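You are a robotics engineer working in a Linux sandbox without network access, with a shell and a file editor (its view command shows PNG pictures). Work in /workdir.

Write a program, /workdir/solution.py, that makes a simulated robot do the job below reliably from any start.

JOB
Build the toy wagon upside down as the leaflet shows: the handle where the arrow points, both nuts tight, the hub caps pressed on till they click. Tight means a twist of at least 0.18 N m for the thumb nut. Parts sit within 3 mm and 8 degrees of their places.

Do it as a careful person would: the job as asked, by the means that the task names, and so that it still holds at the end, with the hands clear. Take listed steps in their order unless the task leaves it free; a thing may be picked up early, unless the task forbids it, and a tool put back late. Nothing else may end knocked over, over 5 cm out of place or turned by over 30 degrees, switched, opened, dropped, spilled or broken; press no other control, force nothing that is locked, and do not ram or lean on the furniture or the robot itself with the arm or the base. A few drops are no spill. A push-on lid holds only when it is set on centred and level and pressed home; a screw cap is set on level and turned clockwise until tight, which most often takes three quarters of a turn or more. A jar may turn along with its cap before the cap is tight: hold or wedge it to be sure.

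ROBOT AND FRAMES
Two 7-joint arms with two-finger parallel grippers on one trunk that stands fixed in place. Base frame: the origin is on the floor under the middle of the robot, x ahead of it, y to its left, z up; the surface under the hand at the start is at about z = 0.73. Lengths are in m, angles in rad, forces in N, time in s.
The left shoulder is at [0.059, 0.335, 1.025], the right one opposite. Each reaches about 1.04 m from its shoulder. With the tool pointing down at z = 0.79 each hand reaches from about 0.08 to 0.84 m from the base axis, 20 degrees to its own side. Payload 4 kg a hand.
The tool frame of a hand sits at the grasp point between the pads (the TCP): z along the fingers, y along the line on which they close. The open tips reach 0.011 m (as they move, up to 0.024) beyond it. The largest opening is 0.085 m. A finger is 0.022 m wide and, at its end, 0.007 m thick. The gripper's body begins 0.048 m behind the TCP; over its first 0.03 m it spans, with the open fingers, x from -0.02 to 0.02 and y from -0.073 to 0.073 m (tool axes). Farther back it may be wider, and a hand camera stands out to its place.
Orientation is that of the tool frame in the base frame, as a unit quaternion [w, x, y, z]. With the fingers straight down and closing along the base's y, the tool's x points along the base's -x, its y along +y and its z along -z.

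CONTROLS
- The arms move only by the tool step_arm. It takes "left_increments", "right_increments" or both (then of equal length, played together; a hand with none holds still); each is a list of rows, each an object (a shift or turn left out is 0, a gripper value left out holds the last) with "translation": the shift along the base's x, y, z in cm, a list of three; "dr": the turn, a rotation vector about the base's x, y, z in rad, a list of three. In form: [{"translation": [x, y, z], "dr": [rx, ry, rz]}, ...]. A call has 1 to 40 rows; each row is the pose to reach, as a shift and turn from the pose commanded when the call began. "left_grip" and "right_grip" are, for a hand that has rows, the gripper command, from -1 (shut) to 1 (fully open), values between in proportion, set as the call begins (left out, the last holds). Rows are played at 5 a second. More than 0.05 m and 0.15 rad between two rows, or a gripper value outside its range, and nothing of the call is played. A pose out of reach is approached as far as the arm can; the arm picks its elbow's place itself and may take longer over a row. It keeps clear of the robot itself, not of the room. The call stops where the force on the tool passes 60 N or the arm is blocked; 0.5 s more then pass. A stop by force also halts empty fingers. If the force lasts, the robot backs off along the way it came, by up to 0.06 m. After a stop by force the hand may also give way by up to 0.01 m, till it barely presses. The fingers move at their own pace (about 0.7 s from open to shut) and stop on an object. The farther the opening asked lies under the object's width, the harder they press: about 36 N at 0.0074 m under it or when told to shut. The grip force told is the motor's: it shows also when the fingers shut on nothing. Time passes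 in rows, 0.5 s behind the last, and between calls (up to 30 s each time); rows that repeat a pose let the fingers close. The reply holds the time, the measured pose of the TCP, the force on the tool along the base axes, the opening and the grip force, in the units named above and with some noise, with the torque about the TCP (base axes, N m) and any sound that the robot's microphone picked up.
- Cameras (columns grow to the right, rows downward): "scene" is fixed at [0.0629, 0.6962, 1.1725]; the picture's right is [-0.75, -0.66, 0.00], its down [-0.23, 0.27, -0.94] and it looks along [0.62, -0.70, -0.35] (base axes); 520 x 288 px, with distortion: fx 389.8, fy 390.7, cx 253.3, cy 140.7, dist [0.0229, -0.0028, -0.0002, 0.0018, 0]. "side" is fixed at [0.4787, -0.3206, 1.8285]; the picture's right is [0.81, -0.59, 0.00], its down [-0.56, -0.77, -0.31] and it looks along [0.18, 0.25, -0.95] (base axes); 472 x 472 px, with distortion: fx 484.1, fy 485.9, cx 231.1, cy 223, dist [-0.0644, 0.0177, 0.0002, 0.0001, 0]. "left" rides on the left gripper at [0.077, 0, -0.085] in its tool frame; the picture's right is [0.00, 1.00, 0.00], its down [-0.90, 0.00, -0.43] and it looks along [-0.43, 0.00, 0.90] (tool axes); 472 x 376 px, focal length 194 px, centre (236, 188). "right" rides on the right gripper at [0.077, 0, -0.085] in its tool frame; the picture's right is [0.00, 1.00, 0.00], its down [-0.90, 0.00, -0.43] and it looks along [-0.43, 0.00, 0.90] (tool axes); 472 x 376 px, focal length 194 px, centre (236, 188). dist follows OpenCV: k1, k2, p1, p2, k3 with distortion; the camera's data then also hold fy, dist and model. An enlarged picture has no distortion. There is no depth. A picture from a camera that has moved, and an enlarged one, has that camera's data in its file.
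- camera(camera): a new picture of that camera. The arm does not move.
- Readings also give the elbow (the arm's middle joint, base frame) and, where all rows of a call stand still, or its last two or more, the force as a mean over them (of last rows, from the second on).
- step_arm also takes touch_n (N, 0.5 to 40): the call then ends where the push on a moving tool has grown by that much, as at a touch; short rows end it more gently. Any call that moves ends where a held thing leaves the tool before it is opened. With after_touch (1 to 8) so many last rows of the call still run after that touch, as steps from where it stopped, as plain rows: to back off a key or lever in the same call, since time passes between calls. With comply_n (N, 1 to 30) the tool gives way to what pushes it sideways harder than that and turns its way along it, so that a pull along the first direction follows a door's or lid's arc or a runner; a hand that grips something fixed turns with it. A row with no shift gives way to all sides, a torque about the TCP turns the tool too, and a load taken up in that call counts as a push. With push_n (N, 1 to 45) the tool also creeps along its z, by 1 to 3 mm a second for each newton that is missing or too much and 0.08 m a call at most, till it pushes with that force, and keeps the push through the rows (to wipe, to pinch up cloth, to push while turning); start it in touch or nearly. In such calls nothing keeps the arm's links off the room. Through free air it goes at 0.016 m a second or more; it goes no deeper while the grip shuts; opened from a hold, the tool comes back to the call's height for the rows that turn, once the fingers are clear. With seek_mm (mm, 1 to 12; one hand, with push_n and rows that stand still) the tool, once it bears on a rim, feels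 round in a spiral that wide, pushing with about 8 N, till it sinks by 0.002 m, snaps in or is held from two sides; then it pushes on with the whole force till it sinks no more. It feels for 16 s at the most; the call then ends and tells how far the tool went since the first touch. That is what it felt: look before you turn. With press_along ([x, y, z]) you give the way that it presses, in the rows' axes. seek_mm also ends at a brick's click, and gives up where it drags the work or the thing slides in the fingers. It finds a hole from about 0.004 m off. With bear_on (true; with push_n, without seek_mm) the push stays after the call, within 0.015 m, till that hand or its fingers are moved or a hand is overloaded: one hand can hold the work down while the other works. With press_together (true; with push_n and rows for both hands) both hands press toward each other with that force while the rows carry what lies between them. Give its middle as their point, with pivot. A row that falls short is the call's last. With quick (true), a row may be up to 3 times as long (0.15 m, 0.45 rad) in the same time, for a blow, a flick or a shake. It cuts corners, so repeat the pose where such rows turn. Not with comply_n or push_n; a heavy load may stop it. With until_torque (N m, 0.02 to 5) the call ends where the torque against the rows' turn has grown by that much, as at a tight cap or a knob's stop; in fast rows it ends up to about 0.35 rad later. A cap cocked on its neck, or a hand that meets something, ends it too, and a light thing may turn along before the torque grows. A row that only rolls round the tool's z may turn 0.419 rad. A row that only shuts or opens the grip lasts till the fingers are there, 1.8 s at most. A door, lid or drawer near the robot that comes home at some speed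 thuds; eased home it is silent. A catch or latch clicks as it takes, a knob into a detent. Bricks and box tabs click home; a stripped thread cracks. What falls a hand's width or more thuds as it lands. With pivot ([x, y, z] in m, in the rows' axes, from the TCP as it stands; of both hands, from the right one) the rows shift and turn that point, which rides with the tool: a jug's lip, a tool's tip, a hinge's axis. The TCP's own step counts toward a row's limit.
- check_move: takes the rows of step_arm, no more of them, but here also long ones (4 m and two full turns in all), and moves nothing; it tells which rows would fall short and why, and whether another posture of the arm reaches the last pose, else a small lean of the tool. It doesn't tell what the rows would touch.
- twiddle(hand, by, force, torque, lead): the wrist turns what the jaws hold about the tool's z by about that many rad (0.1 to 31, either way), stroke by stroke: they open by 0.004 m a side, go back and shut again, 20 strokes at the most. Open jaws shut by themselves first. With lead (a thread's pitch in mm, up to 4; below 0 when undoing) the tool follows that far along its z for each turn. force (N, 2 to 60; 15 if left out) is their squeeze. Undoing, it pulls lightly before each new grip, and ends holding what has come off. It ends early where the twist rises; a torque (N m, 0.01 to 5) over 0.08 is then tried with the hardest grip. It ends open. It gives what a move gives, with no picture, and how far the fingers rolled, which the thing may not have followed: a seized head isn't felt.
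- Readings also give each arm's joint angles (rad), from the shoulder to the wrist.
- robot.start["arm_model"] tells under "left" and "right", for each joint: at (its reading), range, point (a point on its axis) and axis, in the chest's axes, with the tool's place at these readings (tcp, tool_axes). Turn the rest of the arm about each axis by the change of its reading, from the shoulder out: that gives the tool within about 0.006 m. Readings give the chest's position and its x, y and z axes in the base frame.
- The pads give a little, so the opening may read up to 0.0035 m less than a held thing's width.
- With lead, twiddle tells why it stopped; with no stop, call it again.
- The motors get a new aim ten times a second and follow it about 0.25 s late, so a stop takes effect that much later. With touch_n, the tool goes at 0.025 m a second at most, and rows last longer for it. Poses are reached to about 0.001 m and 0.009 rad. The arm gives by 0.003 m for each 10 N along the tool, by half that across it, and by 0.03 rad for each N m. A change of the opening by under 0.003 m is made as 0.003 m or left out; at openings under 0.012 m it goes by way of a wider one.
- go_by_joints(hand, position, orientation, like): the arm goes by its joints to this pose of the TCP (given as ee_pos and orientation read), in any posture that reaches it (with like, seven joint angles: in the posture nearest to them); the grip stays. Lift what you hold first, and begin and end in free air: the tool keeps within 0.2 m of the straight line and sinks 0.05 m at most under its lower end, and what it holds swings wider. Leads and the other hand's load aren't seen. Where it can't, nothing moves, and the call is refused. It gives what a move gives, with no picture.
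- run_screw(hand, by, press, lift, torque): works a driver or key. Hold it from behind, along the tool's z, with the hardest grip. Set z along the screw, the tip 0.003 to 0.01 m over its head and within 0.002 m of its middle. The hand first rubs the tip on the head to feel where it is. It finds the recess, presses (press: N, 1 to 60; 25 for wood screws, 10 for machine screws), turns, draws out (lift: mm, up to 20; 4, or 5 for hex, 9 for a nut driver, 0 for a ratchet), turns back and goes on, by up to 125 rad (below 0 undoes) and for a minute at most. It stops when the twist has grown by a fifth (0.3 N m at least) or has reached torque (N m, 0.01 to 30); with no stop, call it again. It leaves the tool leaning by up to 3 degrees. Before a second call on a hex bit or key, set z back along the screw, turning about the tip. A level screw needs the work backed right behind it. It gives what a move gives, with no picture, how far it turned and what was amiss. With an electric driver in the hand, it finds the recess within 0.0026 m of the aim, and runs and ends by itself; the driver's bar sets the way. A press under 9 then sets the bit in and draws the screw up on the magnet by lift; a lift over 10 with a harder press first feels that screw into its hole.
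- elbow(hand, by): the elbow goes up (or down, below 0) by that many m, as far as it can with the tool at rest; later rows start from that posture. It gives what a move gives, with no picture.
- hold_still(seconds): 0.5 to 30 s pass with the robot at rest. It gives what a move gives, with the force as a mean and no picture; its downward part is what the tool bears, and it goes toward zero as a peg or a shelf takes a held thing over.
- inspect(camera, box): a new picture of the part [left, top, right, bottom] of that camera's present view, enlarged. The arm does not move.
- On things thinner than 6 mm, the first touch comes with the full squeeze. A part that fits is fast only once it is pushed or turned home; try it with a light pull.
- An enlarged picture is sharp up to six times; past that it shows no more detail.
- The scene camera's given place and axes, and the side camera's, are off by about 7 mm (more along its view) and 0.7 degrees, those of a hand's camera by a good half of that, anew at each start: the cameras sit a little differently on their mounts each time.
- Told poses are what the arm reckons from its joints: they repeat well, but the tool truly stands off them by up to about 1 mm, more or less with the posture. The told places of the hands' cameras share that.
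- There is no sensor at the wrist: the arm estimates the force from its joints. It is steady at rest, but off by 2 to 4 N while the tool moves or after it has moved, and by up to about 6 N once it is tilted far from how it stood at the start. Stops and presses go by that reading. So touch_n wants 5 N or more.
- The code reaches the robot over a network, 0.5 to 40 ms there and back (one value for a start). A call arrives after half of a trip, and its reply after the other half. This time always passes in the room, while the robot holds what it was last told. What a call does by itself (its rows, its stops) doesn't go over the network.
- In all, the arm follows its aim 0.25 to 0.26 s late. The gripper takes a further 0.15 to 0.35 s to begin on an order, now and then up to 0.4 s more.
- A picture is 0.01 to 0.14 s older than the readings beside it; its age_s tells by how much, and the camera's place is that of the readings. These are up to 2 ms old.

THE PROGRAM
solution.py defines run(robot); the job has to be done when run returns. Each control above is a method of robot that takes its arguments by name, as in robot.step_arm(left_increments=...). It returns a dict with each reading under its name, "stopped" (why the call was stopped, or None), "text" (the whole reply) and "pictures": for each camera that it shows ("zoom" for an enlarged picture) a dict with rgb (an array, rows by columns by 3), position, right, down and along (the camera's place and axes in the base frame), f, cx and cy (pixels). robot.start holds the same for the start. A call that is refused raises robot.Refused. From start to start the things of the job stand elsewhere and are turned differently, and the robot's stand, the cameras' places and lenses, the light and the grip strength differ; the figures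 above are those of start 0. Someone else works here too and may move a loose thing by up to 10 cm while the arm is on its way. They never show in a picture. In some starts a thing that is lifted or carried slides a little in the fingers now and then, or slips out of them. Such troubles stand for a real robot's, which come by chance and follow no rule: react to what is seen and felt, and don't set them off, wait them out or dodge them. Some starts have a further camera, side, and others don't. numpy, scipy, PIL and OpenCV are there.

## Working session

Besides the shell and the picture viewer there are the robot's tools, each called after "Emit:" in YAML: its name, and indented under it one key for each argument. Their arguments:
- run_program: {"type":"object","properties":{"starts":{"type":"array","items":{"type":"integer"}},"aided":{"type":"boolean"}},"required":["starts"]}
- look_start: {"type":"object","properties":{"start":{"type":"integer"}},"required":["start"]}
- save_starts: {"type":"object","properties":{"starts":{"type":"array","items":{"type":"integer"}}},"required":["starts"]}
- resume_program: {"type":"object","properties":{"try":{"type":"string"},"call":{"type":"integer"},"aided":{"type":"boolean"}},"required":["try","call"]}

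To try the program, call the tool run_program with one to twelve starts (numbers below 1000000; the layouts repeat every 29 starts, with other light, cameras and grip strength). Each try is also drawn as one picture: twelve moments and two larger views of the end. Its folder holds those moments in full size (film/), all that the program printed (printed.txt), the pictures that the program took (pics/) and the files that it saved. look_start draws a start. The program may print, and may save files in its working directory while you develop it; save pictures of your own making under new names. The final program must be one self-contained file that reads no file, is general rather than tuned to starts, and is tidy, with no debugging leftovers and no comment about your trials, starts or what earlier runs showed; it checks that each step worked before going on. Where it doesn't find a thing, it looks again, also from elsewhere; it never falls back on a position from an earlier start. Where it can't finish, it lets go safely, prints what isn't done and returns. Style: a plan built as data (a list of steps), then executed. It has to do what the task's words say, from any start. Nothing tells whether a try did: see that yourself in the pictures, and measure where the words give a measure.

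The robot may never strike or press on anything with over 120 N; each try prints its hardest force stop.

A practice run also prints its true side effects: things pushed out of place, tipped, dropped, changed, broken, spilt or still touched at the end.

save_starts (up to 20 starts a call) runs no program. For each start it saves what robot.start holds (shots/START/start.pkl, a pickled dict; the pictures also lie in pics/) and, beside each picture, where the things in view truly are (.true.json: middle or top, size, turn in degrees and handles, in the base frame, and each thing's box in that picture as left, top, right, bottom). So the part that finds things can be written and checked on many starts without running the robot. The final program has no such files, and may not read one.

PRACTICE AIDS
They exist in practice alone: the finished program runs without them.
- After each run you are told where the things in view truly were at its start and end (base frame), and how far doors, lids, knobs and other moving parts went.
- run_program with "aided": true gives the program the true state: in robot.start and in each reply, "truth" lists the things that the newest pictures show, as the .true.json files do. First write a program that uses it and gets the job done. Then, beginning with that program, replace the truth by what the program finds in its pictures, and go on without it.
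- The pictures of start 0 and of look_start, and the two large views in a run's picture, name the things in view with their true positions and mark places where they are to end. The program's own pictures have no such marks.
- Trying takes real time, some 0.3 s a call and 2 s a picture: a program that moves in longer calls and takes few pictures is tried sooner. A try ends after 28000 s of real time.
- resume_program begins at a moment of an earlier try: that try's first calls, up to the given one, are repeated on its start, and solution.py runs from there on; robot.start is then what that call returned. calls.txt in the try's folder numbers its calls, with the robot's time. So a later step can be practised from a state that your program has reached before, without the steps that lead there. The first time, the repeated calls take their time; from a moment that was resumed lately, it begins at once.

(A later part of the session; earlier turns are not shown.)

View /tmp/a.png

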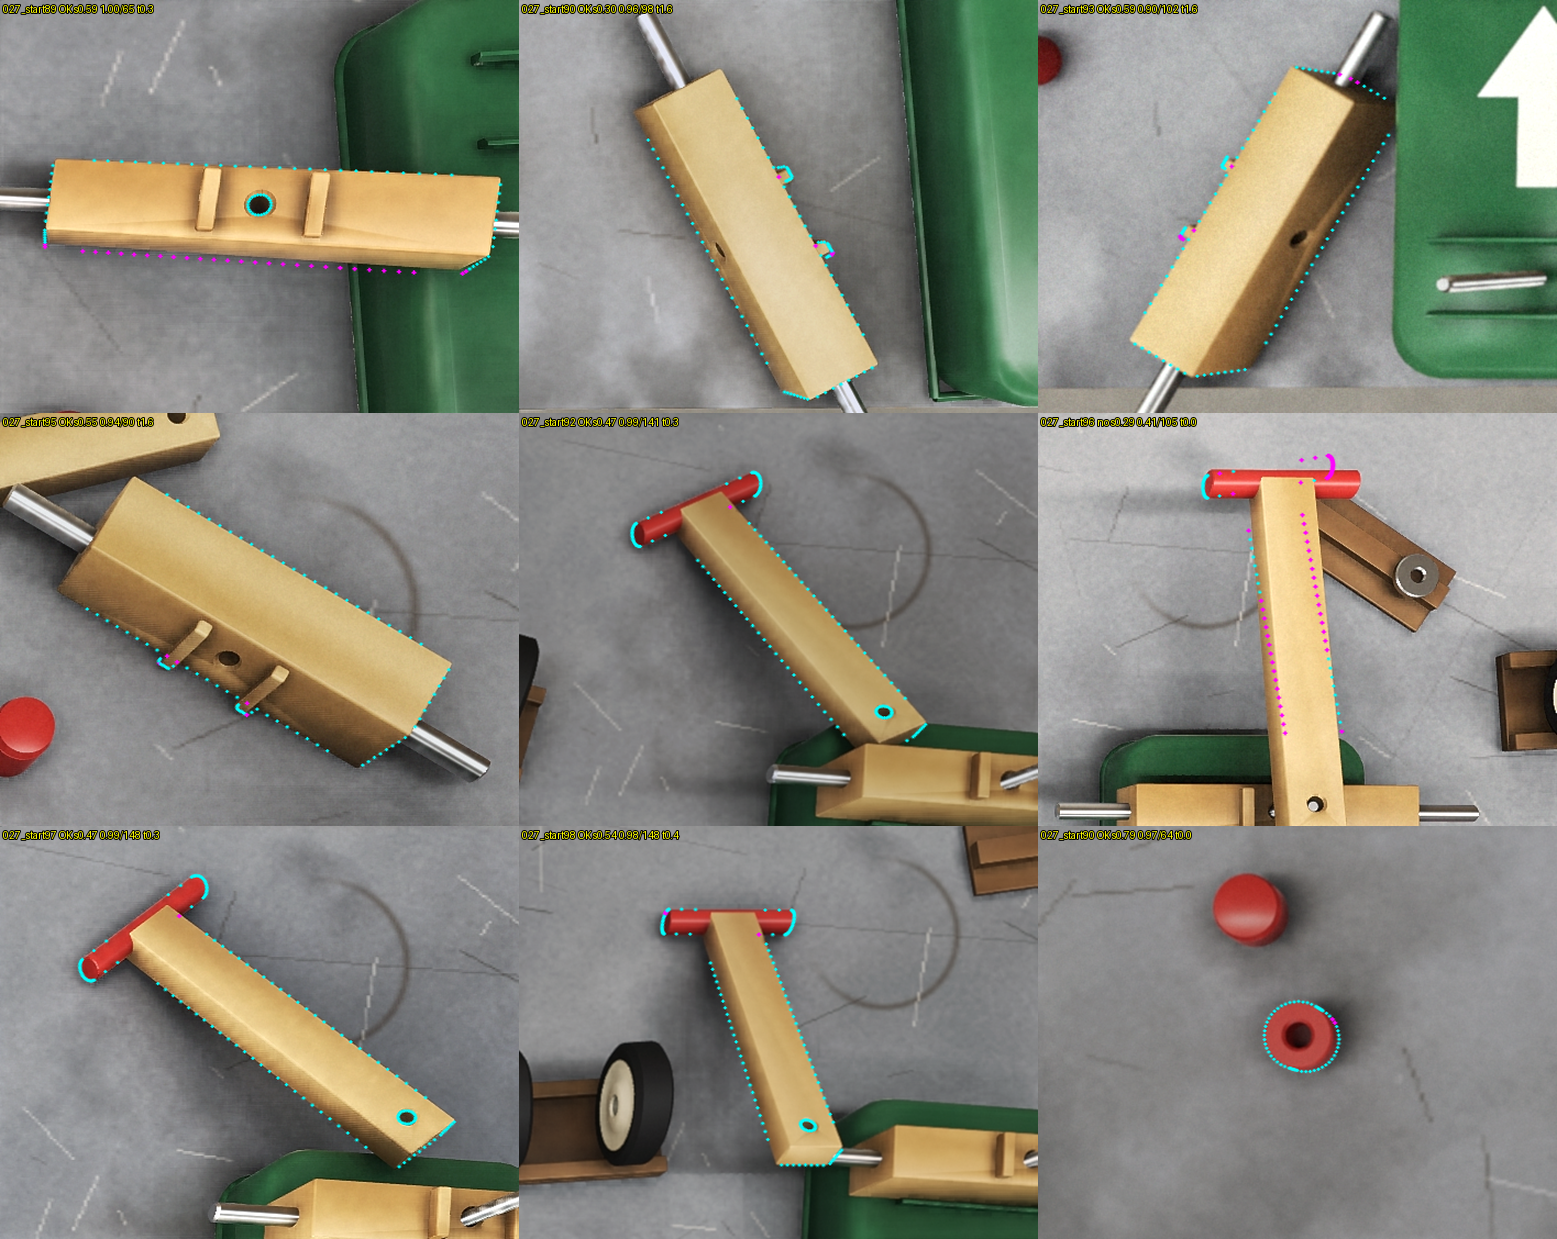

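```bash
cd /workdir && ls && wc -l dev/*.py && cat build.py && cat ed.py && cat dev/10_math.py dev/20_vision.py
```

```text
build.py
dev
dev_bak_027
ed.py
fv.py
lay.py
lf.py
lg.py
li.py
mock.py
mont.py
pics
plan.py
refit.py
rf.py
rs.py
runs
sh2.sh
shapefit.py
shots
show.sh
sl.py
so.py
solution.py
st.py
start0
tr.sh
tv.py
v.sh
   104 dev/10_math.py
   257 dev/20_vision.py
   168 dev/30_parts.py
   192 dev/40_arm.py
   155 dev/50_cell.py
   224 dev/60_survey.py
   159 dev/70_planner.py
   428 dev/80_skills.py
   110 dev/90_run.py
    39 dev/base0.py
    61 dev/base1.py
    28 dev/e1.py
    40 dev/e2.py
    26 dev/e3.py
   161 dev/harness.py
    18 dev/x1.py
    16 dev/x2.py
    30 dev/x3.py
    16 dev/x4.py
    38 dev/x5.py
  2270 total
"""build.py [final] [truth] [resume=RUN:index] [exp=file]"""
import sys,glob,pickle
a=dict((x.split('=',1)+[1])[:2] for x in sys.argv[1:])
src=''.join(open(f).read() for f in sorted(glob.glob('/workdir/dev/[0-9][0-9]_*.py')))
if 'final' not in a:
    res=None
    if 'resume' in a:
        run,i=a['resume'].split(':'); C=pickle.load(open(f'/workdir/runs/{run}/log.pkl','rb'))['checkpoints']
        res=C[int(i)] if i.lstrip('-').isdigit() else next(c for c in C if c['step']==i.replace('_',' '))
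        print('resume',run,'call',res['call'],res['step'])
    src+=f"\n\nRESUME = {res!r}\nTRUTH_SURVEY = {'truth' in a}\nFAST = {'fast' in a}\n"+open('/workdir/dev/harness.py').read()
    if 'exp' in a: src+=open('/workdir/dev/'+a['exp']).read()
compile(src,'solution.py','exec')
open(a.get('out','/workdir/solution.py'),'w').write(src)
def edit(p,*pairs):
    p='/workdir/dev/'+p; s=open(p).read()
    for a,b in zip(pairs[::2],pairs[1::2]):
        assert s.count(a)==1,(a,s.count(a))
        s=s.replace(a,b)
    open(p,'w').write(s)
def redef(p,name,new):
    """replace top-level def/class name (up to the next top-level statement after two blank lines)"""
    import re
    p='/workdir/dev/'+p; s=open(p).read()
    m=re.search(r'^(def|class) '+name+r'\b',s,re.M); assert m,name
    e=s.find('\n\n\n',m.start()); e=len(s) if e<0 else e
    s=s[:m.start()]+new.strip('\n')+(s[e:] or '\n')
    open(p,'w').write(s)
"""Builds the toy wagon upside down, in the leaflet's order, with both arms.

Everything is found with the two hand cameras: colour patches say roughly where a
part is, and its edges, fitted to the enlarged picture, say exactly where.
"""
from collections import namedtuple
from contextlib import suppress
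from itertools import product

import cv2
import numpy as np
from scipy.ndimage import gaussian_filter1d, map_coordinates
from scipy.optimize import least_squares
from scipy.spatial.transform import Rotation

MM = 0.001
X, Y, Z = np.eye(3)


# ---------------------------------------------------------------- frames

def vec(*values):
    return np.array(values, float)


def mm(*values):
    return vec(*values) * MM


def norm(v):
    return float(np.linalg.norm(v))


def unit(v):
    return v / np.maximum(np.linalg.norm(v, axis=-1, keepdims=True), 1e-12)


def wrap(angle):
    return (angle + np.pi) % (2 * np.pi) - np.pi


def turn(rotvec):
    return Rotation.from_rotvec(rotvec).as_matrix()


def rotvec(matrix):
    return Rotation.from_matrix(matrix).as_rotvec()


def bearing(v):
    return float(np.arctan2(v[1], v[0]))


def level(angle):
    return vec(np.cos(angle), np.sin(angle), 0)


def angle_between(a, b):
    return float(np.arccos(np.clip(unit(a) @ unit(b), -1, 1)))


def swing(a, b):
    """The smallest rotation, as a vector, that takes direction a to direction b."""
    return unit(np.cross(a, b)) * angle_between(a, b)


class Pose:
    """A place p and axes R (columns)."""

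    def __init__(self, p=(0, 0, 0), R=np.eye(3)):
        self.p, self.R = np.array(p, float), np.array(R, float)

    def __mul__(self, other):
        return Pose(self.at(other.p), self.R @ other.R)

    def inverse(self):
        return Pose(-self.p @ self.R, self.R.T)

    def at(self, points):
        return np.asarray(points) @ self.R.T + self.p

    def local(self, points):
        return (np.asarray(points) - self.p) @ self.R

    def shifted(self, shift):
        return Pose(self.p + shift, self.R)

    def nudged(self, twist):
        """Shifted and turned along its own axes."""
        return self * Pose(twist[:3], turn(twist[3:6]))

    def turned(self, rotation, about):
        R = turn(rotation)
        return Pose(about + R @ (self.p - about), R @ self.R)

    x = property(lambda self: self.R[:, 0])
    y = property(lambda self: self.R[:, 1])
    z = property(lambda self: self.R[:, 2])
    yaw = property(lambda self: bearing(self.R[:, 0]))


def upright(p, yaw=0.0):
    return Pose(p, turn(yaw * Z))


# ---------------------------------------------------------------- pictures and edge fitting

CHANNELS = {
    'light': vec(0.4, 0.35, 0.25),
    'green': vec(-0.6, 1.0, -0.4),
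    'warm': vec(0.8, 0.2, -1.0),
    'red': vec(1.0, -1.0, 0.0),
}
GLARE = 0.5  # pixels by which bright areas may spread into dark ones


class View:
    """A picture, with the pose of its camera corrected by the camera's mount error."""

    def __init__(self, picture, mount=np.zeros(6), gain=np.ones(3)):
        self.rgb = picture['rgb'].astype(np.float32) * gain.astype(np.float32)
        self.f = picture['f']
        self.centre = vec(picture['cx'], picture['cy']) - 0.5
        self.size = vec(*self.rgb.shape[1::-1])
        axes = np.stack([picture['right'], picture['down'], picture['along']], axis=1)
        self.told = Pose(picture['position'], Rotation.from_matrix(axes).as_matrix())
        self.camera = self.told.nudged(mount)
        self.screens = []
        self.channels = {}

    def project(self, points, camera=None):
        q = (camera or self.camera).local(points)
        return q[..., :2] / np.maximum(q[..., 2:], 1e-3) * self.f + self.centre

    def on_level(self, pixels, height):
        q = (np.asarray(pixels, float) - self.centre) / self.f
        rays = np.concatenate([q, np.ones_like(q[..., :1])], axis=-1) @ self.camera.R.T
        return self.camera.p + rays * (height - self.camera.p[2]) / np.minimum(rays[..., 2:], -1e-3)

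    def scale(self, point):
        """Pixels per metre at a point."""
        return self.f / max(self.camera.local(point)[2], 0.02)

    def shows(self, points):
        """Which points lie in the picture and are not behind one of its screens (boxes)."""
        pixels = self.project(points)
        seen = np.all((pixels > 3) & (pixels < self.size - 4), axis=-1)
        seen &= self.camera.local(points)[..., 2] > 0.02
        for box in self.screens:
            seen &= ~box.hides(self.camera.p, points)
        return seen

    def covered(self, boxes):
        """A mask of the pixels that some boxes fill."""
        mask = np.zeros(self.rgb.shape[:2], np.uint8)
        for box in boxes:
            cv2.fillConvexPoly(mask, cv2.convexHull(np.clip(self.project(box.corners()), -9999, 9999).astype(np.int32)), 1)
        return mask > 0

    def sample(self, channel, pixels):
        if channel not in self.channels:
            plane = self.rgb @ CHANNELS[channel].astype(np.float32)
            self.channels[channel] = cv2.GaussianBlur(plane, (0, 0), 0.8)
        return map_coordinates(self.channels[channel], [pixels[..., 1], pixels[..., 0]], order=1, mode='nearest')

    def contrast(self, edge, pixels, fall):
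        """How well the picture agrees with an edge; fall gives the drop in values sampled across it."""
        if edge.channel:
            return edge.sign * fall(self.sample(edge.channel, pixels))
        return np.linalg.norm([fall(self.sample(channel, pixels)) for channel in ('light', 'green', 'warm')], axis=0)


class Box:
    """A solid block, given by a pose and its lower and upper bounds along that pose's axes."""

    def __init__(self, low, high, pose=Pose()):
        self.low, self.high, self.pose = np.minimum(low, high), np.maximum(low, high), pose

    def moved(self, pose):
        return Box(self.low, self.high, pose * self.pose)

    def grown(self, margin):
        return Box(self.low - margin, self.high + margin, self.pose)

    def corners(self):
        return self.pose.at(list(product(*zip(self.low, self.high))))

    def distance(self, points):
        """Distance of points from the block, below zero inside it."""
        q = self.pose.local(points)
        d = np.maximum(self.low - q, q - self.high)
        return np.linalg.norm(np.maximum(d, 0), axis=-1) + np.minimum(d.max(axis=-1), 0)

    def surface(self, spacing):
        ticks = [np.linspace(a, b, int((b - a) / spacing) + 2) for a, b in zip(self.low, self.high)]
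        grid = np.stack(np.meshgrid(*ticks), axis=-1).reshape(-1, 3)
        return self.pose.at(grid[np.any((grid == self.low) | (grid == self.high), axis=1)])

    def hides(self, eye, points):
        start = self.pose.local(eye)
        way = self.pose.local(points) - start
        way = np.where(np.abs(way) < 1e-9, 1e-9, way)
        a, b = (self.low - start) / way, (self.high - start) / way
        return np.maximum(np.minimum(a, b).max(axis=-1), 0) < np.minimum(np.maximum(a, b).min(axis=-1), 1)


# Points on an edge, its direction and its outward direction there, which of them face the camera,
# the colour channel that falls (sign 1) or rises (-1) outward (None for any), and how ragged it is.
Edge = namedtuple('Edge', 'points along out facing channel sign ragged', defaults=(0.0,))
Match = namedtuple('Match', 'points pixels normals found glare slack')


class Fit(namedtuple('Fit', 'pose support count')):
    """A fitted pose, the share of its visible edge points that agree with the pictures, and their number."""
    merit = property(lambda self: self.count * (2 * self.support - 1))


def line(a, b, out, channel, sign=1, facing=True, count=14):
    a, b = np.asarray(a, float), np.asarray(b, float)
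    points = a + np.outer(np.linspace(0.1, 0.9, count), b - a)
    same = np.ones((count, 1))
    return Edge(points, same * unit(b - a), same * out, np.full(count, facing), channel, sign)


def circle(radius, height, channel, sign=1, facing=True, count=48):
    """A circle round the z axis."""
    angles = np.arange(count) * 2 * np.pi / count
    out = np.stack([np.cos(angles), np.sin(angles), 0 * angles], axis=1)
    points = out * radius + height * Z
    return Edge(points, np.cross(Z, out), out, np.full(count, facing), channel, sign)


def block_outline(low, high, eye, channel, spacing=5 * MM, glancing=0.0):
    """The edges of a block that make its outline as seen from eye. Those of a face that is seen at less
    than a glancing angle are left out, as it may show black."""
    edges = []
    for k in range(3):
        i, j = (k + 1) % 3, (k + 2) % 3
        for si, sj in product((-1, 1), repeat=2):
            a = np.array(low, float)
            a[i], a[j] = (high if si > 0 else low)[i], (high if sj > 0 else low)[j]
            b = a.copy()
            b[k] = high[k]
            back, front = sorted((si * (eye[i] - a[i]), sj * (eye[j] - a[j])))
            out = si * np.eye(3)[i] + sj * np.eye(3)[j]
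            count = int(np.clip((high[k] - low[k]) / spacing, 8, 26))
            edges.append(line(a, b, out, channel, facing=back <= 0 < front - glancing * norm(eye - a), count=count))
    return edges


def lathe_outline(profile, eye, channel, sign=1):
    """The outline of a turned, convex shape as seen from eye; profile lists the radius and height of its rims."""
    radii, heights = np.transpose(profile)
    edges = []
    for radius, height in profile:
        rim = circle(radius, height, channel, sign)
        normal = unit(np.cross(rim.along, rim.points - eye))
        normal *= np.sign(np.sum(normal * (rim.points - heights.mean() * Z), axis=1, keepdims=True))
        extent = np.max(np.outer(np.hypot(*normal.T[:2]), radii) + np.outer(normal[:, 2], heights), axis=1)
        edges.append(rim._replace(out=normal, facing=np.sum(normal * rim.points, axis=1) > extent - 0.02 * MM))
    radius, apart = radii.max(), norm(eye[:2])
    low, high = heights[radii == radius]
    for side in (-1, 1):
        out = level(bearing(eye) + side * np.arccos(min(radius / max(apart, 1e-9), 1)))
        edges.append(line(out * radius + low * Z, out * radius + high * Z, out, channel, sign,
                          apart > 3 * radius, count=8))
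    return edges


def ragged(edges, by):
    return [edge._replace(ragged=edge.ragged + by) for edge in edges]


def placed(edges, pose):
    return [e._replace(points=pose.at(e.points), along=e.along @ pose.R.T, out=e.out @ pose.R.T) for e in edges]


def edge_pixels(view, pose, edge):
    """An edge's points in the picture, with their outward normals and whether they show."""
    points = pose.at(edge.points)
    pixels = view.project(points)
    along = view.project(pose.at(edge.points + 1e-4 * edge.along)) - pixels
    out = view.project(pose.at(edge.points + 1e-4 * edge.out)) - pixels
    normals = unit(along[:, ::-1] * (1, -1))
    normals *= np.sign(np.sum(normals * out, axis=1, keepdims=True))
    seen = edge.facing & (np.linalg.norm(along, axis=1) > 0.2e-4 * view.scale(pose.p))
    return pixels, normals, seen & view.shows(points) if seen.any() else seen


def match_edges(view, shape, pose, reach):
    """Searches across each edge of a shape, up to reach pixels, for the step in the picture."""
    parts = []
    for edge in shape(pose.local(view.camera.p)):
        slack = edge.ragged * view.scale(pose.p)
        steps = np.arange(-reach - slack - 2, reach + slack + 2.01, 0.5)
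        pixels, normals, seen = edge_pixels(view, pose, edge)
        pixels, normals = pixels[seen], normals[seen]
        fall = view.contrast(edge, pixels[:, None] + steps[:, None] * normals[:, None],
                             lambda values: -2 * gaussian_filter1d(values, 1.5, axis=1, order=1, mode='nearest'))
        before, here, after = fall[:, 2:-4], fall[:, 3:-3], fall[:, 4:-2]
        peaks = np.where((here >= before) & (here > after), here, 0)
        best = np.argmax(peaks * np.exp(-0.7 * (steps[3:-3] / (reach + slack)) ** 2), axis=1)
        a, b, c = (v[np.arange(len(best)), best] for v in (before, here, after))
        offset = steps[3:-3][best] + 0.25 * np.clip((a - c) / np.minimum(a - 2 * b + c, -1e-9), -1, 1)
        found = peaks[np.arange(len(best)), best] > 2.5
        glare = np.full(len(best), edge.sign if edge.channel == 'light' else 0)
        parts.append((edge.points[seen], pixels + offset[:, None] * normals, normals, found, glare, np.full(len(best), slack)))
    return Match(*(np.concatenate(column) for column in zip(*parts)))


def misfit(view, match, pose, glare, camera=None):
    """How many pixels each matched point lies off its edge, if bright areas spread by glare pixels;
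    on a ragged edge a pixel counts for less."""
    apart = view.project(pose.at(match.points), camera) - match.pixels
    return (np.sum(apart * match.normals, axis=1) + glare * match.glare) / (1 + match.slack / 1.3)


def slide_to_edges(view, shape, poses, reach):
    """Slides a shape across the picture from each of some poses; returns the pose where its edges agree best."""
    scale = view.scale(poses[0].p)
    ticks = np.linspace(-reach * scale, reach * scale, 2 * int(min(reach * scale / 1.5, 14)) + 3)
    shifts = np.stack(np.meshgrid(ticks, ticks), axis=-1).reshape(-1, 1, 2)
    gap = max(1.5, ticks[1] - ticks[0])
    best = (-np.inf, poses[0])
    for pose in poses:
        score = np.zeros(len(shifts))
        for edge in shape(pose.local(view.camera.p)):
            pixels, normals, seen = edge_pixels(view, pose, edge)
            at, across = pixels[seen][::2] + shifts, gap * normals[seen][::2]
            fall = view.contrast(edge, np.stack([at - across, at + across]), lambda values: values[0] - values[1])
            score += np.tanh(fall / 30).sum(axis=1)
        k = np.argmax(score)
        if score[k] > best[0]:
            best = (score[k], pose.shifted(view.camera.R[:, :2] @ shifts[k, 0] / scale))
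    return best[1]


def fit_shape(views, shape, prior, spread, reach=4 * MM):
    """The pose in which a shape's edges lie on the pictures' edges; spread holds how far prior may be off
    along and about its own axes."""
    spread = np.append(spread, GLARE)
    first = slide_to_edges(views[0], shape, [prior], reach) if reach else prior
    twist = np.concatenate([prior.local(first.p), rotvec(prior.R.T @ first.R), [0]])
    for pixels in (9, 5, 3, 2):
        matches = [match_edges(view, shape, prior.nudged(twist), pixels) for view in views]
        found = np.concatenate([match.found for match in matches])
        if found.sum() < 8:
            return Fit(prior, 0.0, len(found))

        def errors(twist):
            pose = prior.nudged(twist)
            return np.concatenate([misfit(view, match, pose, twist[6]) for view, match in zip(views, matches)])

        for _ in range(4):
            error = errors(twist)
            slope = np.stack([(errors(twist + 1e-6 * e) - error) / 1e-6 for e in np.eye(7)], axis=1)
            weight = 0.5 * found / (1 + (error / (0.25 * pixels)) ** 2)
            twist = twist - np.linalg.solve(slope.T @ (weight[:, None] * slope) + np.diag(spread ** -2),
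                                            slope.T @ (weight * error) + twist / spread ** 2)
    return Fit(prior.nudged(twist), float(np.mean(found & (np.abs(errors(twist)) < 1.3))), len(found))
```

```bash
cd /workdir && cat dev/30_parts.py dev/40_arm.py
```

```text
# ---------------------------------------------------------------- the kit

TABLE, TABLE_EDGE, TABLE_SIDE = 0.73, 0.48, 0.58
DECK = 40 * MM                                   # top of the upturned bed over the table
BOLT_X = {'rear': -70 * MM, 'front': 70 * MM}    # along the arrow from the bed's middle
BOLT_TOP = {'rear': 84 * MM, 'front': 96 * MM}
BEAM_HEIGHT, BEAM_END = 30 * MM, 64 * MM
AXLE_HEIGHT, AXLE_END, CAPPED_END = 18 * MM, 98 * MM, 102 * MM
SNAP = 2 * MM                                    # the last stretch of a cap's way, which takes force
HANDLE_HEIGHT, CROSSBAR_X = 11 * MM, 150 * MM
WASHER_HEIGHT = 4 * MM
PITCH, THREAD = 1 * MM, 6 * MM                   # a nut's way for one turn, and for all its turns
SIDES = {'left': 1, 'right': -1}
ARROW = MM * np.array([(35.57, 0, 40.5), (-0.33, 25.63, 40.5), (-0.33, 9.3, 40.5), (-35.02, 9.3, 40.5),
                       (-35.02, -9.3, 40.5), (-0.33, -9.3, 40.5), (-0.33, -25.63, 40.5)])


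def mm_box(low, high):
    return Box(*mm(low, high))


def drum_cloud(radius, low, high):
    """Points on the surface of a cylinder along z."""
    ring = circle(1.0, 0.0, None, count=int(radius / MM * 1.5) + 8).points
    walls = [ring * radius + h * Z for h in np.linspace(low, high, int((high - low) / (4 * MM)) + 2)]
    faces = [ring * r + h * Z for r in np.arange(0, radius, 6 * MM) for h in (low, high)]
    return np.concatenate(walls + faces)


RIBS = [mm_box((14 * side, -10, 30), (19 * side, 10, 35)) for side in (1, -1)]   # on a beam, to either side of its hole


def bed_edges(eye):
    return [line(a, b, np.cross(b - a, Z), 'light', count=16) for a, b in zip(ARROW, np.roll(ARROW, -1, axis=0))]


def beam_edges(eye):
    body = mm_box((-63.7, -11.8, 0.2), (63.7, 11.8, 29.7))
    hole = circle(3.3 * MM, 28.4 * MM, 'light', -1, unit(eye)[2] > 0.8, count=24)
    ribs = [edge._replace(facing=edge.facing & ~body.grown(MM).hides(eye, 2 * edge.points - eye))
            for rib in RIBS if abs(unit(eye)[1]) > 0.7 for edge in block_outline(rib.low, rib.high, eye, 'warm')]
    return block_outline(body.low, body.high, eye, 'warm', glancing=0.22) + [hole] + ribs


def handle_edges(eye):
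    shaft = block_outline(*mm((-13.4, -12, 0), (140, 12, 10.7)), eye, 'warm')
    frame = Pose(vec(CROSSBAR_X, 0, 5.6 * MM), turn(np.pi / 2 * X))
    bar = lathe_outline(mm((5.6, -32.7), (5.6, 32.7)), frame.local(eye), 'red')
    bar = [edge._replace(facing=edge.facing & (np.abs(edge.points[:, 2]) > 15 * MM)) for edge in bar]
    hole = circle(3.23 * MM, 10.7 * MM, 'light', -1, count=24)
    return [edge for edge in shaft if edge.points[:, 0].min() < 0.13] + placed(bar, frame) + [hole]


def washer_edges(eye):
    hole = circle(3.6 * MM, 2 * MM + np.sign(eye[2]) * 1.5 * MM, None, count=24)
    return ragged(lathe_outline(mm((11.2, 0.6), (11.2, 3.4)), eye, None) + [hole], 0.3 * MM)


def nut_edges(eye):
    hole = circle(3.17 * MM, 14.8 * MM * (eye[2] > 0), None, count=32)
    return ragged(lathe_outline(mm((13.55, 4.6), (13.55, 14.8)), eye, None), 0.35 * MM) + [hole]


def wheel_edges(eye):
    hub = circle(21.05 * MM, 8.08 * MM * np.sign(eye[2]), 'light', 1, abs(unit(eye)[2]) > 0.12, count=72)
    return lathe_outline(mm((25.88, -9), (28.93, -6.47), (28.93, 6.47), (25.88, 9)), eye, 'light', -1) + [hub]


def cap_edges(eye):
    hole = circle(4.5 * MM, 0, 'red', -1, unit(eye)[2] < -0.2, count=24)
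    return ragged(lathe_outline(mm((10.94, 0), (10.94, 14.1), (10.05, 15.7), (5, 18)), eye, None) + [hole], 0.1 * MM)


def rack_edges(eye):
    sides = block_outline(*mm((-60, -25.5, 0), (60, 25.5, 10.3)), eye, 'warm')[:4]
    return sides + block_outline(*mm((-60, -20, 0), (60, 20, 3)), eye, 'warm', 3 * MM)[4:8]


def stand_edges(eye):
    return block_outline(*mm((-44.6, -19.3, 0), (44.6, 19.3, 2.5)), eye, 'warm', 3 * MM)


class Kind:
    """A sort of thing: its edges, its bulk (for round parts their radius and extent along z),
    and the tilts about its x at which it can come to lie, the likeliest first."""

    def __init__(self, name, edges=None, boxes=(), drum=None, tilts=(0.0,), middle=None, spacing=5 * MM):
        self.name, self.edges, self.drum, self.tilts = name, edges, drum and vec(*drum) * MM, tilts
        if drum:
            radius, low, high = self.drum
            self.boxes = [Box(vec(-radius, -radius, low), vec(radius, radius, high))]
            self.cloud = drum_cloud(*self.drum)
        else:
            self.boxes = list(boxes)
            self.cloud = np.concatenate([box.surface(spacing) for box in boxes])
        self.middle = (self.boxes[0].low + self.boxes[0].high) / 2 if middle is None else middle
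        self.radius = np.linalg.norm(self.cloud - self.middle, axis=1).max()

    def resting(self, spot, tilt, yaw, floor=TABLE, slope=0.0):
        """The pose in which it lies on a floor with its middle over a spot, its x rising at a slope."""
        R = turn(yaw * Z) @ turn(-slope * Y) @ turn(tilt * X)
        return Pose(vec(*(spot[:2] - R[:2] @ self.middle), floor - (self.cloud @ R[2]).min()), R)


BED = Kind('bed', bed_edges, [mm_box((-110, -60, 0), (110, 60, 40)),
                              mm_box((-73, -3, 40), (-67, 3, 84)), mm_box((67, -3, 40), (73, 3, 96))], middle=DECK * Z)
BEAM = Kind('beam', beam_edges, [mm_box((-64, -12, 0), (64, 12, 30)), mm_box((-98, -4, 14), (98, 4, 22))] + RIBS,
            tilts=(0, np.pi / 2))
HANDLE = Kind('handle', handle_edges, [mm_box((-13, -12, 0), (150, 12, 11)), mm_box((144, -33, 0), (156, 33, 12))])
WASHER = Kind('washer', washer_edges, drum=(11.3, 0, 4), tilts=(0, 0.37))
NUT = Kind('nut', nut_edges, drum=(13.8, 0, 15))
WHEEL = Kind('wheel', wheel_edges, drum=(29, -9, 9), tilts=(np.pi / 2, 0, 0.45, 1.0))
CAP = Kind('cap', cap_edges, drum=(11, 0, 18), tilts=(0, np.pi / 2, np.pi))
RACK = Kind('rack', rack_edges, [mm_box((-60, -26, 0), (60, 26, 5)),
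                                 mm_box((-60, 18, 5), (60, 26, 11)), mm_box((-60, -26, 5), (60, -18, 11))])
STAND = Kind('stand', stand_edges, [mm_box((-45, -20, 0), (45, 20, 4)), mm_box((-45, -6, 4), (45, 6, 8))], spacing=2.5 * MM)
LEAFLET = Kind('leaflet', None, [Box(vec(0, -0.22, 0), vec(0.004, 0.22, 0.28), Pose(R=turn(0.5 * Y)))])


class Thing:
    def __init__(self, kind, pose, seed=None):
        self.kind, self.pose, self.seed = kind, pose, seed   # the last is the patch by which it was found

    middle = property(lambda self: self.pose.at(self.kind.middle))
    cloud = property(lambda self: self.pose.at(self.kind.cloud))
    boxes = property(lambda self: [box.moved(self.pose) for box in self.kind.boxes])


class Step(namedtuple('Step', 'kind end side', defaults=(None,))):
    """One part to be fitted: at the rear or the front of the bed and, on an axle, left or right."""

    def __str__(self):
        return ' '.join(word for word in (self.end, self.side, self.kind.name) if word)

    @property
    def slot(self):
        """Where the part ends, in the bed's frame; its z points out along the bolt or axle."""
        x = BOLT_X[self.end]
        if self.side:
            out = SIDES[self.side] * Y
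            apart = BEAM_END + (9.3 if self.kind is WHEEL else 20.2) * MM
            return Pose(vec(x, 0, DECK + AXLE_HEIGHT) + apart * out, np.stack([Z, np.cross(out, Z), out], axis=1))
        deck = DECK + BEAM_HEIGHT + HANDLE_HEIGHT * (self.end == 'front')
        height = {BEAM: DECK, HANDLE: DECK + BEAM_HEIGHT, WASHER: deck, NUT: deck + WASHER_HEIGHT}[self.kind]
        return upright(vec(x, 0, height), np.pi / 2 * (self.kind is BEAM))

    @property
    def travel(self):
        """How far the part goes from first meeting its bolt or axle to its place."""
        if self.side:
            return AXLE_END - abs(self.slot.p[1]) - self.kind.drum[1]
        return BOLT_TOP[self.end] - self.slot.p[2]

    @property
    def drop(self):
        """How far short of its place the part is let go; a washer leaves no room for fingers there."""
        return 8 * MM * (self.kind is WASHER)


ENDS = ('rear', 'front')
PLAN = ([Step(BEAM, end) for end in ENDS]
        + [Step(HANDLE, 'front')]
        + [Step(WASHER, end) for end in ENDS]
        + [Step(NUT, end) for end in ENDS]
        + [Step(WHEEL, end, side) for end in ENDS for side in SIDES]
        + [Step(CAP, end, side) for end in ENDS for side in SIDES])


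# ---------------------------------------------------------------- the arms

UPPER_ARM, FOREARM, WRIST = 0.421, 0.314, 0.309   # the last from the wrist to the grasp point
REACH = 0.724                   # farthest from shoulder to wrist
OPEN, PAD = 85 * MM, 11 * MM    # widest opening; half a finger's width
ELBOW_UP = vec(0, 0.07, 0, 1.93, 0, 0.67, 0)   # joint angles of a parked arm
FINGERS_DOWN = np.diag([1.0, -1.0, -1.0])
HAND_CAMERA = Pose(vec(0.077, 0, -0.085), np.array([[0, -0.9026, -0.4305], [1, 0, 0], [0, -0.4305, 0.9026]]))


class Trouble(Exception):
    """A step did not go as it should; it may be tried again after a new look."""


def tool_axes(heading, lean=0.0, bank=0.0):
    """Tool axes with the camera toward heading; lean raises the camera, bank tips the fingers sideways."""
    return turn(heading * Z) @ turn(bank * X) @ turn(-lean * Y) @ FINGERS_DOWN


def tip_depth(opening):
    """How far the finger tips reach beyond the grasp point."""
    return np.sqrt(0.0571 ** 2 - (opening / 2 - 0.0048) ** 2) - 0.0325


def finger_boxes(opening):
    tip, y = tip_depth(opening), opening / 2
    parts = [(PAD, y, y + 0.0075, tip - 0.01, tip), (PAD, y, y + 0.011, tip - 0.038, tip - 0.01),
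             (0.0135, y + 0.003, y + 0.026, tip - 0.06, tip - 0.037), (0.02, y, y + 0.036, -0.05, tip - 0.058)]
    return [Box(vec(-x, s * y0, z0), vec(x, s * y1, z1)) for x, y0, y1, z0, z1 in parts for s in (1, -1)]


PALM = mm_box((-20, -73, -100), (20, 73, -48))
HAND_BOXES = [PALM, mm_box((-58, -45, -300), (45, 45, -85)), mm_box((40, -14, -125), (105, 14, -83)),
              mm_box((0, -50, -195), (90, 50, -150))]


def clearance(tool, opening, cloud):
    """The least gap between the hand and a cloud of points or, but for the finger tips, the table."""
    boxes = finger_boxes(opening) + HAND_BOXES
    lowest = [tool.at(box.corners())[:, 2].min() - TABLE for box in (boxes[:2] + boxes[4:])]
    if min(lowest[:2]) < 0:
        return -1.0
    near = tool.local(cloud)
    near = near[np.all((near > (-0.09, -0.11, -0.33)) & (near < (0.135, 0.11, 0.055)), axis=1)]
    gaps = [box.distance(near).min() for box in boxes] if len(near) else []
    return min(gaps + [min(lowest[2:]) - 5 * MM, 0.03])


class Arm:
    """One arm with its gripper and its camera."""

    def __init__(self, cell, name):
        self.cell, self.name, self.side = cell, name, SIDES[name]
        self.shoulder = vec(0.059, 0.335 * self.side, 1.025)
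        self.park = Pose(vec(0.515, 0.3 * self.side, 1.04), tool_axes(0, 0.47))
        self.lens = View(cell.robot.start['pictures'][name])   # serves to foresee what the camera will show
        self.mount, self.gain, self.calibrated = np.zeros(6), np.ones(3), False
        self.load = None  # the part in the fingers, posed in the tool's frame
        self.source = None  # where that part was taken from
        self.bias = np.zeros(3)  # how far off this arm's camera sees the wagon when parked

    def reading(self, name):
        return self.cell.readings[f'{self.name}_{name}']

    @property
    def pose(self):
        w, x, y, z = self.reading('orientation')
        return Pose(self.reading('ee_pos'), Rotation.from_quat([x, y, z, w]).as_matrix())

    @property
    def opening(self):
        return self.reading('grip_width')

    @property
    def force(self):
        return vec(*self.reading('ft_force'))

    @property
    def cloud(self):
        return np.concatenate([box.moved(self.pose).surface(12 * MM) for box in finger_boxes(self.opening) + HAND_BOXES])

    def attitude(self, pose):
        """Heading, lean and bank of the tool; the heading is counted within the wrist's range."""
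        middle = bearing(pose.p - WRIST * pose.z - self.shoulder)
        heading = middle + wrap(bearing(pose.y) + np.pi / 2 - middle)
        bank = -np.arcsin(np.clip(pose.y[2], -1, 1))
        x = pose.x @ tool_axes(heading, 0, bank)
        return vec(heading, np.arctan2(-x[2], x[0]), bank)

    def wrist_joints(self, pose):
        """Roll, bend and twist of the wrist at a pose, with the elbow up and a little out."""
        to_wrist = pose.p - WRIST * pose.z - self.shoulder
        span, along = norm(to_wrist), unit(to_wrist)
        hinge = turn(-0.25 * self.side * along) @ unit(np.cross(Z, along))
        dip = np.arccos(np.clip((span ** 2 + FOREARM ** 2 - UPPER_ARM ** 2) / (2 * span * FOREARM), -1, 1))
        forearm = turn(dip * hinge) @ along
        bend = unit(np.cross(forearm, pose.z))
        return (np.arctan2(np.cross(hinge, bend) @ forearm, hinge @ bend), angle_between(forearm, pose.z),
                np.arctan2(bend @ pose.x, -bend @ pose.y))

    def ease(self, pose):
        """How easily the arm takes a pose: 1 at best, below 0 if it can't."""
        wrist = pose.p - WRIST * pose.z
        span = norm(wrist - self.shoulder)
        if not 0.3 < span < REACH or pose.z[2] > -0.3:
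            return -1.0
        roll, bend, twist = self.wrist_joints(pose)
        return min(1.0, (REACH - span) / 0.03, (self.side * wrist[1] + 0.08) / 0.08,
                   (1.25 - angle_between(pose.z, -Z)) / 0.2, (2.2 - abs(roll)) / 0.4,
                   (bend - 0.2) / 0.2, (1.95 - bend) / 0.2, (2.6 - abs(twist)) / 0.4)

    def path(self, start, end, spacing):
        """Poses from start to end, at most spacing apart; in a wide turn the tool leans as it suits the arm."""
        first, last = self.attitude(start), self.attitude(end)
        if norm(rotvec(end.R @ start.R.T)) < 0.3:
            last[0] = first[0] + wrap(last[0] - first[0])
        options = []
        for dip in (0.0, 0.2, 0.4, -0.3, -0.6):
            count = int(max(norm(end.p - start.p) / spacing, (norm(last - first) + 2 * abs(dip)) / 0.11)) + 1
            poses = [Pose(start.p + t * (end.p - start.p), tool_axes(*(first + t * (last - first) - 4 * t * (1 - t) * dip * Y)))
                     for t in np.arange(1, count + 1) / count]
            strained = abs(last[0] - first[0]) > 0.8 and sum(self.ease(pose) < -0.1 for pose in poses)
            if not strained:
                return poses
            options.append((strained / count, poses))
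        return min(options, key=lambda option: option[0])[1]

    def is_at(self, pose):
        return norm(self.pose.p - pose.p) < 5 * MM and norm(rotvec(self.pose.R @ pose.R.T)) < 0.05

    def rows(self, poses):
        start = self.pose
        return {f'{self.name}_increments': [
            {'translation': list(100 * (pose.p - start.p)), 'dr': list(rotvec(pose.R @ start.R.T))} for pose in poses]}

    def play(self, poses, grip=None, **options):
        if grip is not None:
            options[f'{self.name}_grip'] = float(np.clip(2 * grip / OPEN - 1, -1, 1))
        return self.cell.call('step_arm', **self.rows(poses), **options)

    def move(self, target, speed=0.2):
        """Goes straight to a pose, and raises Trouble if it doesn't get there."""
        for _ in range(4):
            poses = self.path(self.pose, target, speed / 5)
            stopped = self.play(poses[:39] + poses[:39][-1:])['stopped']
            if stopped:
                raise Trouble(f'the {self.name} arm was {stopped}')
            if self.is_at(target):
                return
            if len(poses) < 40:
                self.cell.call('elbow', hand=self.name, by=0.15)
        raise Trouble(f'the {self.name} arm did not get to its pose')

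    def creep(self, *targets, touch=8.0, step=4 * MM):
        """Goes slowly, and so more exactly, through some poses; tells whether a touch stopped it twice."""
        poses = [pose for start, end in zip((self.pose,) + targets, targets) for pose in self.path(start, end, step)]
        for _ in range(2):
            if not self.play(poses + poses[-1:], touch_n=touch)['stopped']:
                return False
            poses = poses[np.argmin([norm(pose.p - self.pose.p) for pose in poses]):]
        return True

    def straighten(self):
        """Parks the arm, from free air, with its elbow up; the elbow wanders as the arm works."""
        if not self.is_at(self.park) or np.abs(self.reading('joint angles') - ELBOW_UP).max() > 0.35:
            x, y, z, w = Rotation.from_matrix(self.park.R).as_quat()
            self.cell.call('go_by_joints', hand=self.name, position=list(self.park.p),
                           orientation=[w, x, y, z], like=list(ELBOW_UP))

    def grip(self, opening):
        self.play([self.pose] * 6, grip=opening)

    def look(self, points=None, box=None, margin=8 * MM):
        """An enlarged picture of some points, or of a box in the camera's view."""
        if box is None:
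            self.lens.camera = self.pose * HAND_CAMERA
            pixels = self.lens.project(points)
            pad = margin * self.lens.scale(points.mean(axis=0)) + 4
            low, high = pixels.min(axis=0) - pad, pixels.max(axis=0) + pad
            span = np.clip(np.max((high - low) / self.lens.size), 1 / 6, 1) * self.lens.size
            low = np.clip((low + high - span) / 2, 0, self.lens.size - span)
            box = [*low, *(low + span)]
        reply = self.cell.robot.inspect(camera=self.name, box=[int(round(b)) for b in box])
        return View(reply['pictures']['zoom'], self.mount, self.gain)

    def aimed_at(self, point, heading, lean, distance, up=0.6, side=0.0):
        """The tool pose whose camera sees a point at a distance, up and side radians off the tool's z."""
        R = tool_axes(heading, lean)
        ray = R @ unit(vec(-np.sin(up), np.tan(side), np.cos(up)))
        return Pose(point - distance * ray - R @ HAND_CAMERA.p, R)
```

```bash
cd /workdir && cat dev/50_cell.py
```

```text
# ---------------------------------------------------------------- the work cell

ON_TABLE = vec(6 * MM, 6 * MM, 0.4 * MM, 0.004, 0.004, 0.1)   # how far off a thing on the table may be
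LEANING = vec(6 * MM, 6 * MM, 3 * MM, 0.1, 0.1, 0.1)          # the same for one that may lean on something
GOOD_FIT = 0.62                                               # least share of edge points that must agree


def gap_to(thing, cloud, enough=0.03):
    """The least gap between a thing and a cloud of points, up to enough."""
    near = cloud[np.linalg.norm(cloud - thing.middle, axis=1) < thing.kind.radius + enough]
    return min([box.distance(near).min() for box in thing.boxes if len(near)] + [enough])


class Cell:
    """The robot, and what it knows of the things on the table."""

    def __init__(self, robot):
        self.robot, self.readings = robot, robot.start
        self.arms = [Arm(self, name) for name in SIDES]
        self.bed = None
        self.things = []   # loose parts and fixtures
        self.misses = []   # things that were not there when a hand came for them
        self.fitted = []   # steps whose part is on the wagon
        self.fast = set()  # steps whose nut was felt to be tight, or whose cap was heard to click
        self.clicks = 0

    def call(self, name, **arguments):
        try:
            self.readings = getattr(self.robot, name)(**arguments)
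        except self.robot.Refused as refusal:
            raise Trouble(f'the robot refused: {refusal}') from None
        self.clicks += any(word in str(self.readings.get('heard')) for word in ('snap', 'click'))
        for arm in self.arms:
            if arm.load and (arm.opening < 4 * MM or 'left the tool' in str(self.readings['stopped'])):
                kind, arm.load = arm.load.kind, None
                raise Trouble(f'the {kind.name} slipped out of the fingers')
        return self.readings

    def other(self, arm):
        return self.arms[arm is self.arms[0]]

    def wagon(self):
        return [Thing(BED, self.bed)] + [Thing(step.kind, self.bed * step.slot) for step in self.fitted] if self.bed else []

    def cloud(self, but=None):
        return np.concatenate([np.zeros((1, 3))] + [thing.cloud for thing in self.wagon() + self.things if thing is not but])

    def room(self, arm, tool, cloud):
        """The least gap that the hand and its load would have at a pose."""
        gap = clearance(tool, arm.opening, cloud)
        if arm.load:
            load = Thing(arm.load.kind, tool * arm.load.pose)
            gap = min(gap, gap_to(load, cloud), load.cloud[:, 2].min() - TABLE)
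        return gap

    def travel(self, arm, target):
        """Goes up, across and down to a pose, no higher than it takes to clear everything."""
        cloud, start = np.concatenate([self.cloud(), self.other(arm).cloud]), arm.pose
        for height in np.arange(min(start.p[2], target.p[2]), 1.1, 0.01):
            up, over = (pose.shifted(max(height - pose.p[2], 0) * Z) for pose in (start, target))
            if all(self.room(arm, pose, cloud) > 10 * MM for pose in [up] + arm.path(up, over, 0.012)):
                break
        if up.p[2] > start.p[2]:
            arm.move(up, 0.1)
        arm.move(over)
        if over.p[2] > target.p[2]:
            arm.move(target, 0.1)

    def park(self, arm):
        if self.bed and not arm.is_at(arm.park):
            self.travel(arm, arm.park)
        arm.straighten()

    def screens(self, arm, tool):
        """What may hide things from the hand's camera."""
        boxes = finger_boxes(arm.opening) + [PALM] + (arm.load.boxes if arm.load else [])
        return [box.grown(1.5 * MM).moved(tool) for box in boxes]

    def neighbours(self, thing):
        """The bulk of the other things that stand near a thing."""
        others = [other for other in self.wagon() + self.things
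                  if (other.kind is thing.kind) * 0.012 <= norm(other.middle - thing.middle) < other.kind.radius + 0.12]
        return [box for other in others for box in other.boxes]

    def in_sight(self, arm, tool, points, boxes):
        """The share of points that the hand's camera would show from a tool pose, past some boxes."""
        arm.lens.camera, arm.lens.screens = tool * HAND_CAMERA, self.screens(arm, tool) + boxes
        return float(np.mean(arm.lens.shows(points)))

    def picture(self, arm, points, margin, boxes=()):
        view = arm.look(points, margin=margin)
        view.screens = self.screens(arm, arm.pose) + list(boxes)
        return view


def flat(pose):
    """The nearest pose that stands on the table."""
    return upright(vec(*pose.p[:2], TABLE), pose.yaw)


def own_spread(kind, spread, R=np.eye(3)):
    """How far a part may be off along and about its own axes, from a spread along the axes that R takes it to.
    A round part's turn about its axis can't be seen, so it is not fitted."""
    spread = np.sqrt(spread.reshape(2, 3) ** 2 @ R ** 2).ravel()
    return spread * (1, 1, 1, 1, 1, 1e-3) if kind.drum is not None else spread


def lying_spread(kind, pose):
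    settled = kind is not WHEEL and np.abs(angle_between(pose.z, Z) - vec(*kind.tilts)).min() < 0.03
    return own_spread(kind, ON_TABLE if settled else LEANING, pose.R)


def outline_points(shape, pose):
    return pose.at(np.concatenate([edge.points for edge in shape(Z)]))


# Views of the arrow that tell a camera's mount error: heading, lean, up and side, for the left hand.
CALIBRATION = [(0.35, 0.3, 0.1, 0.45), (0.35, 0.0, 0.55, 0.45), (-0.8, 0.3, 0.55, -0.45),
               (-1.57, 0.7, 0.1, -0.45), (-2.4, 0.0, 0.1, -0.45), (-2.4, 0.0, 0.55, 0.0)]
APART = [vec(x, 0, z) for z in (0, 0.02, 0.04) for x in (0, -0.02, -0.04, -0.06)]


def calibrate(cell, arm):
    """Finds how the hand's camera truly sits on its mount, from several views of the bed's arrow."""
    views, matches = [], []
    for heading, lean, up, side in CALIBRATION:
        tool = arm.aimed_at(cell.bed.at(DECK * Z), heading * arm.side, lean, 0.2, up, side * arm.side)
        tool = next((pose for pose in (tool.shifted(shift) for shift in APART)
                     if arm.ease(pose) > 0 and cell.room(arm, pose, cell.cloud()) > 20 * MM), None)
        if tool is None:
            continue
        cell.travel(arm, tool)
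        view = cell.picture(arm, cell.bed.at(ARROW), 18 * MM)
        fit = fit_shape([view], bed_edges, cell.bed, vec(0.01, 0.01, 0.01, 0.02, 0.02, 0.05), 18 * MM)
        if fit.support > 0.7 and fit.count > 60:
            views.append(view)
            matches.append(match_edges(view, bed_edges, fit.pose, 3))
    if len(views) < 5:
        raise Trouble(f'the {arm.name} camera got too few views of the arrow')

    def bed_at(x):
        return cell.bed.nudged(vec(x[6], x[7], 0, 0, 0, x[8]))

    def errors(x):
        own = x[9:].reshape(-1, 4)   # each view's own small shift, and its glare
        return np.concatenate([misfit(view, match, bed_at(x), glare, view.told.nudged(x[:6]).shifted(shift)) * match.found
                               for view, match, (*shift, glare) in zip(views, matches, own)]
                              + [0.7 * (own / vec(0.3 * MM, 0.3 * MM, 0.3 * MM, GLARE)).ravel()])

    x = least_squares(errors, np.zeros(9 + 4 * len(views)), x_scale='jac', loss='soft_l1').x
    if np.abs(x[9:].reshape(-1, 4)[:, :3]).max() > 2.5 * MM:
        raise Trouble('the bed moved while it was being looked at')
    arm.mount, arm.calibrated, cell.bed = x[:6], True, bed_at(x)
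```

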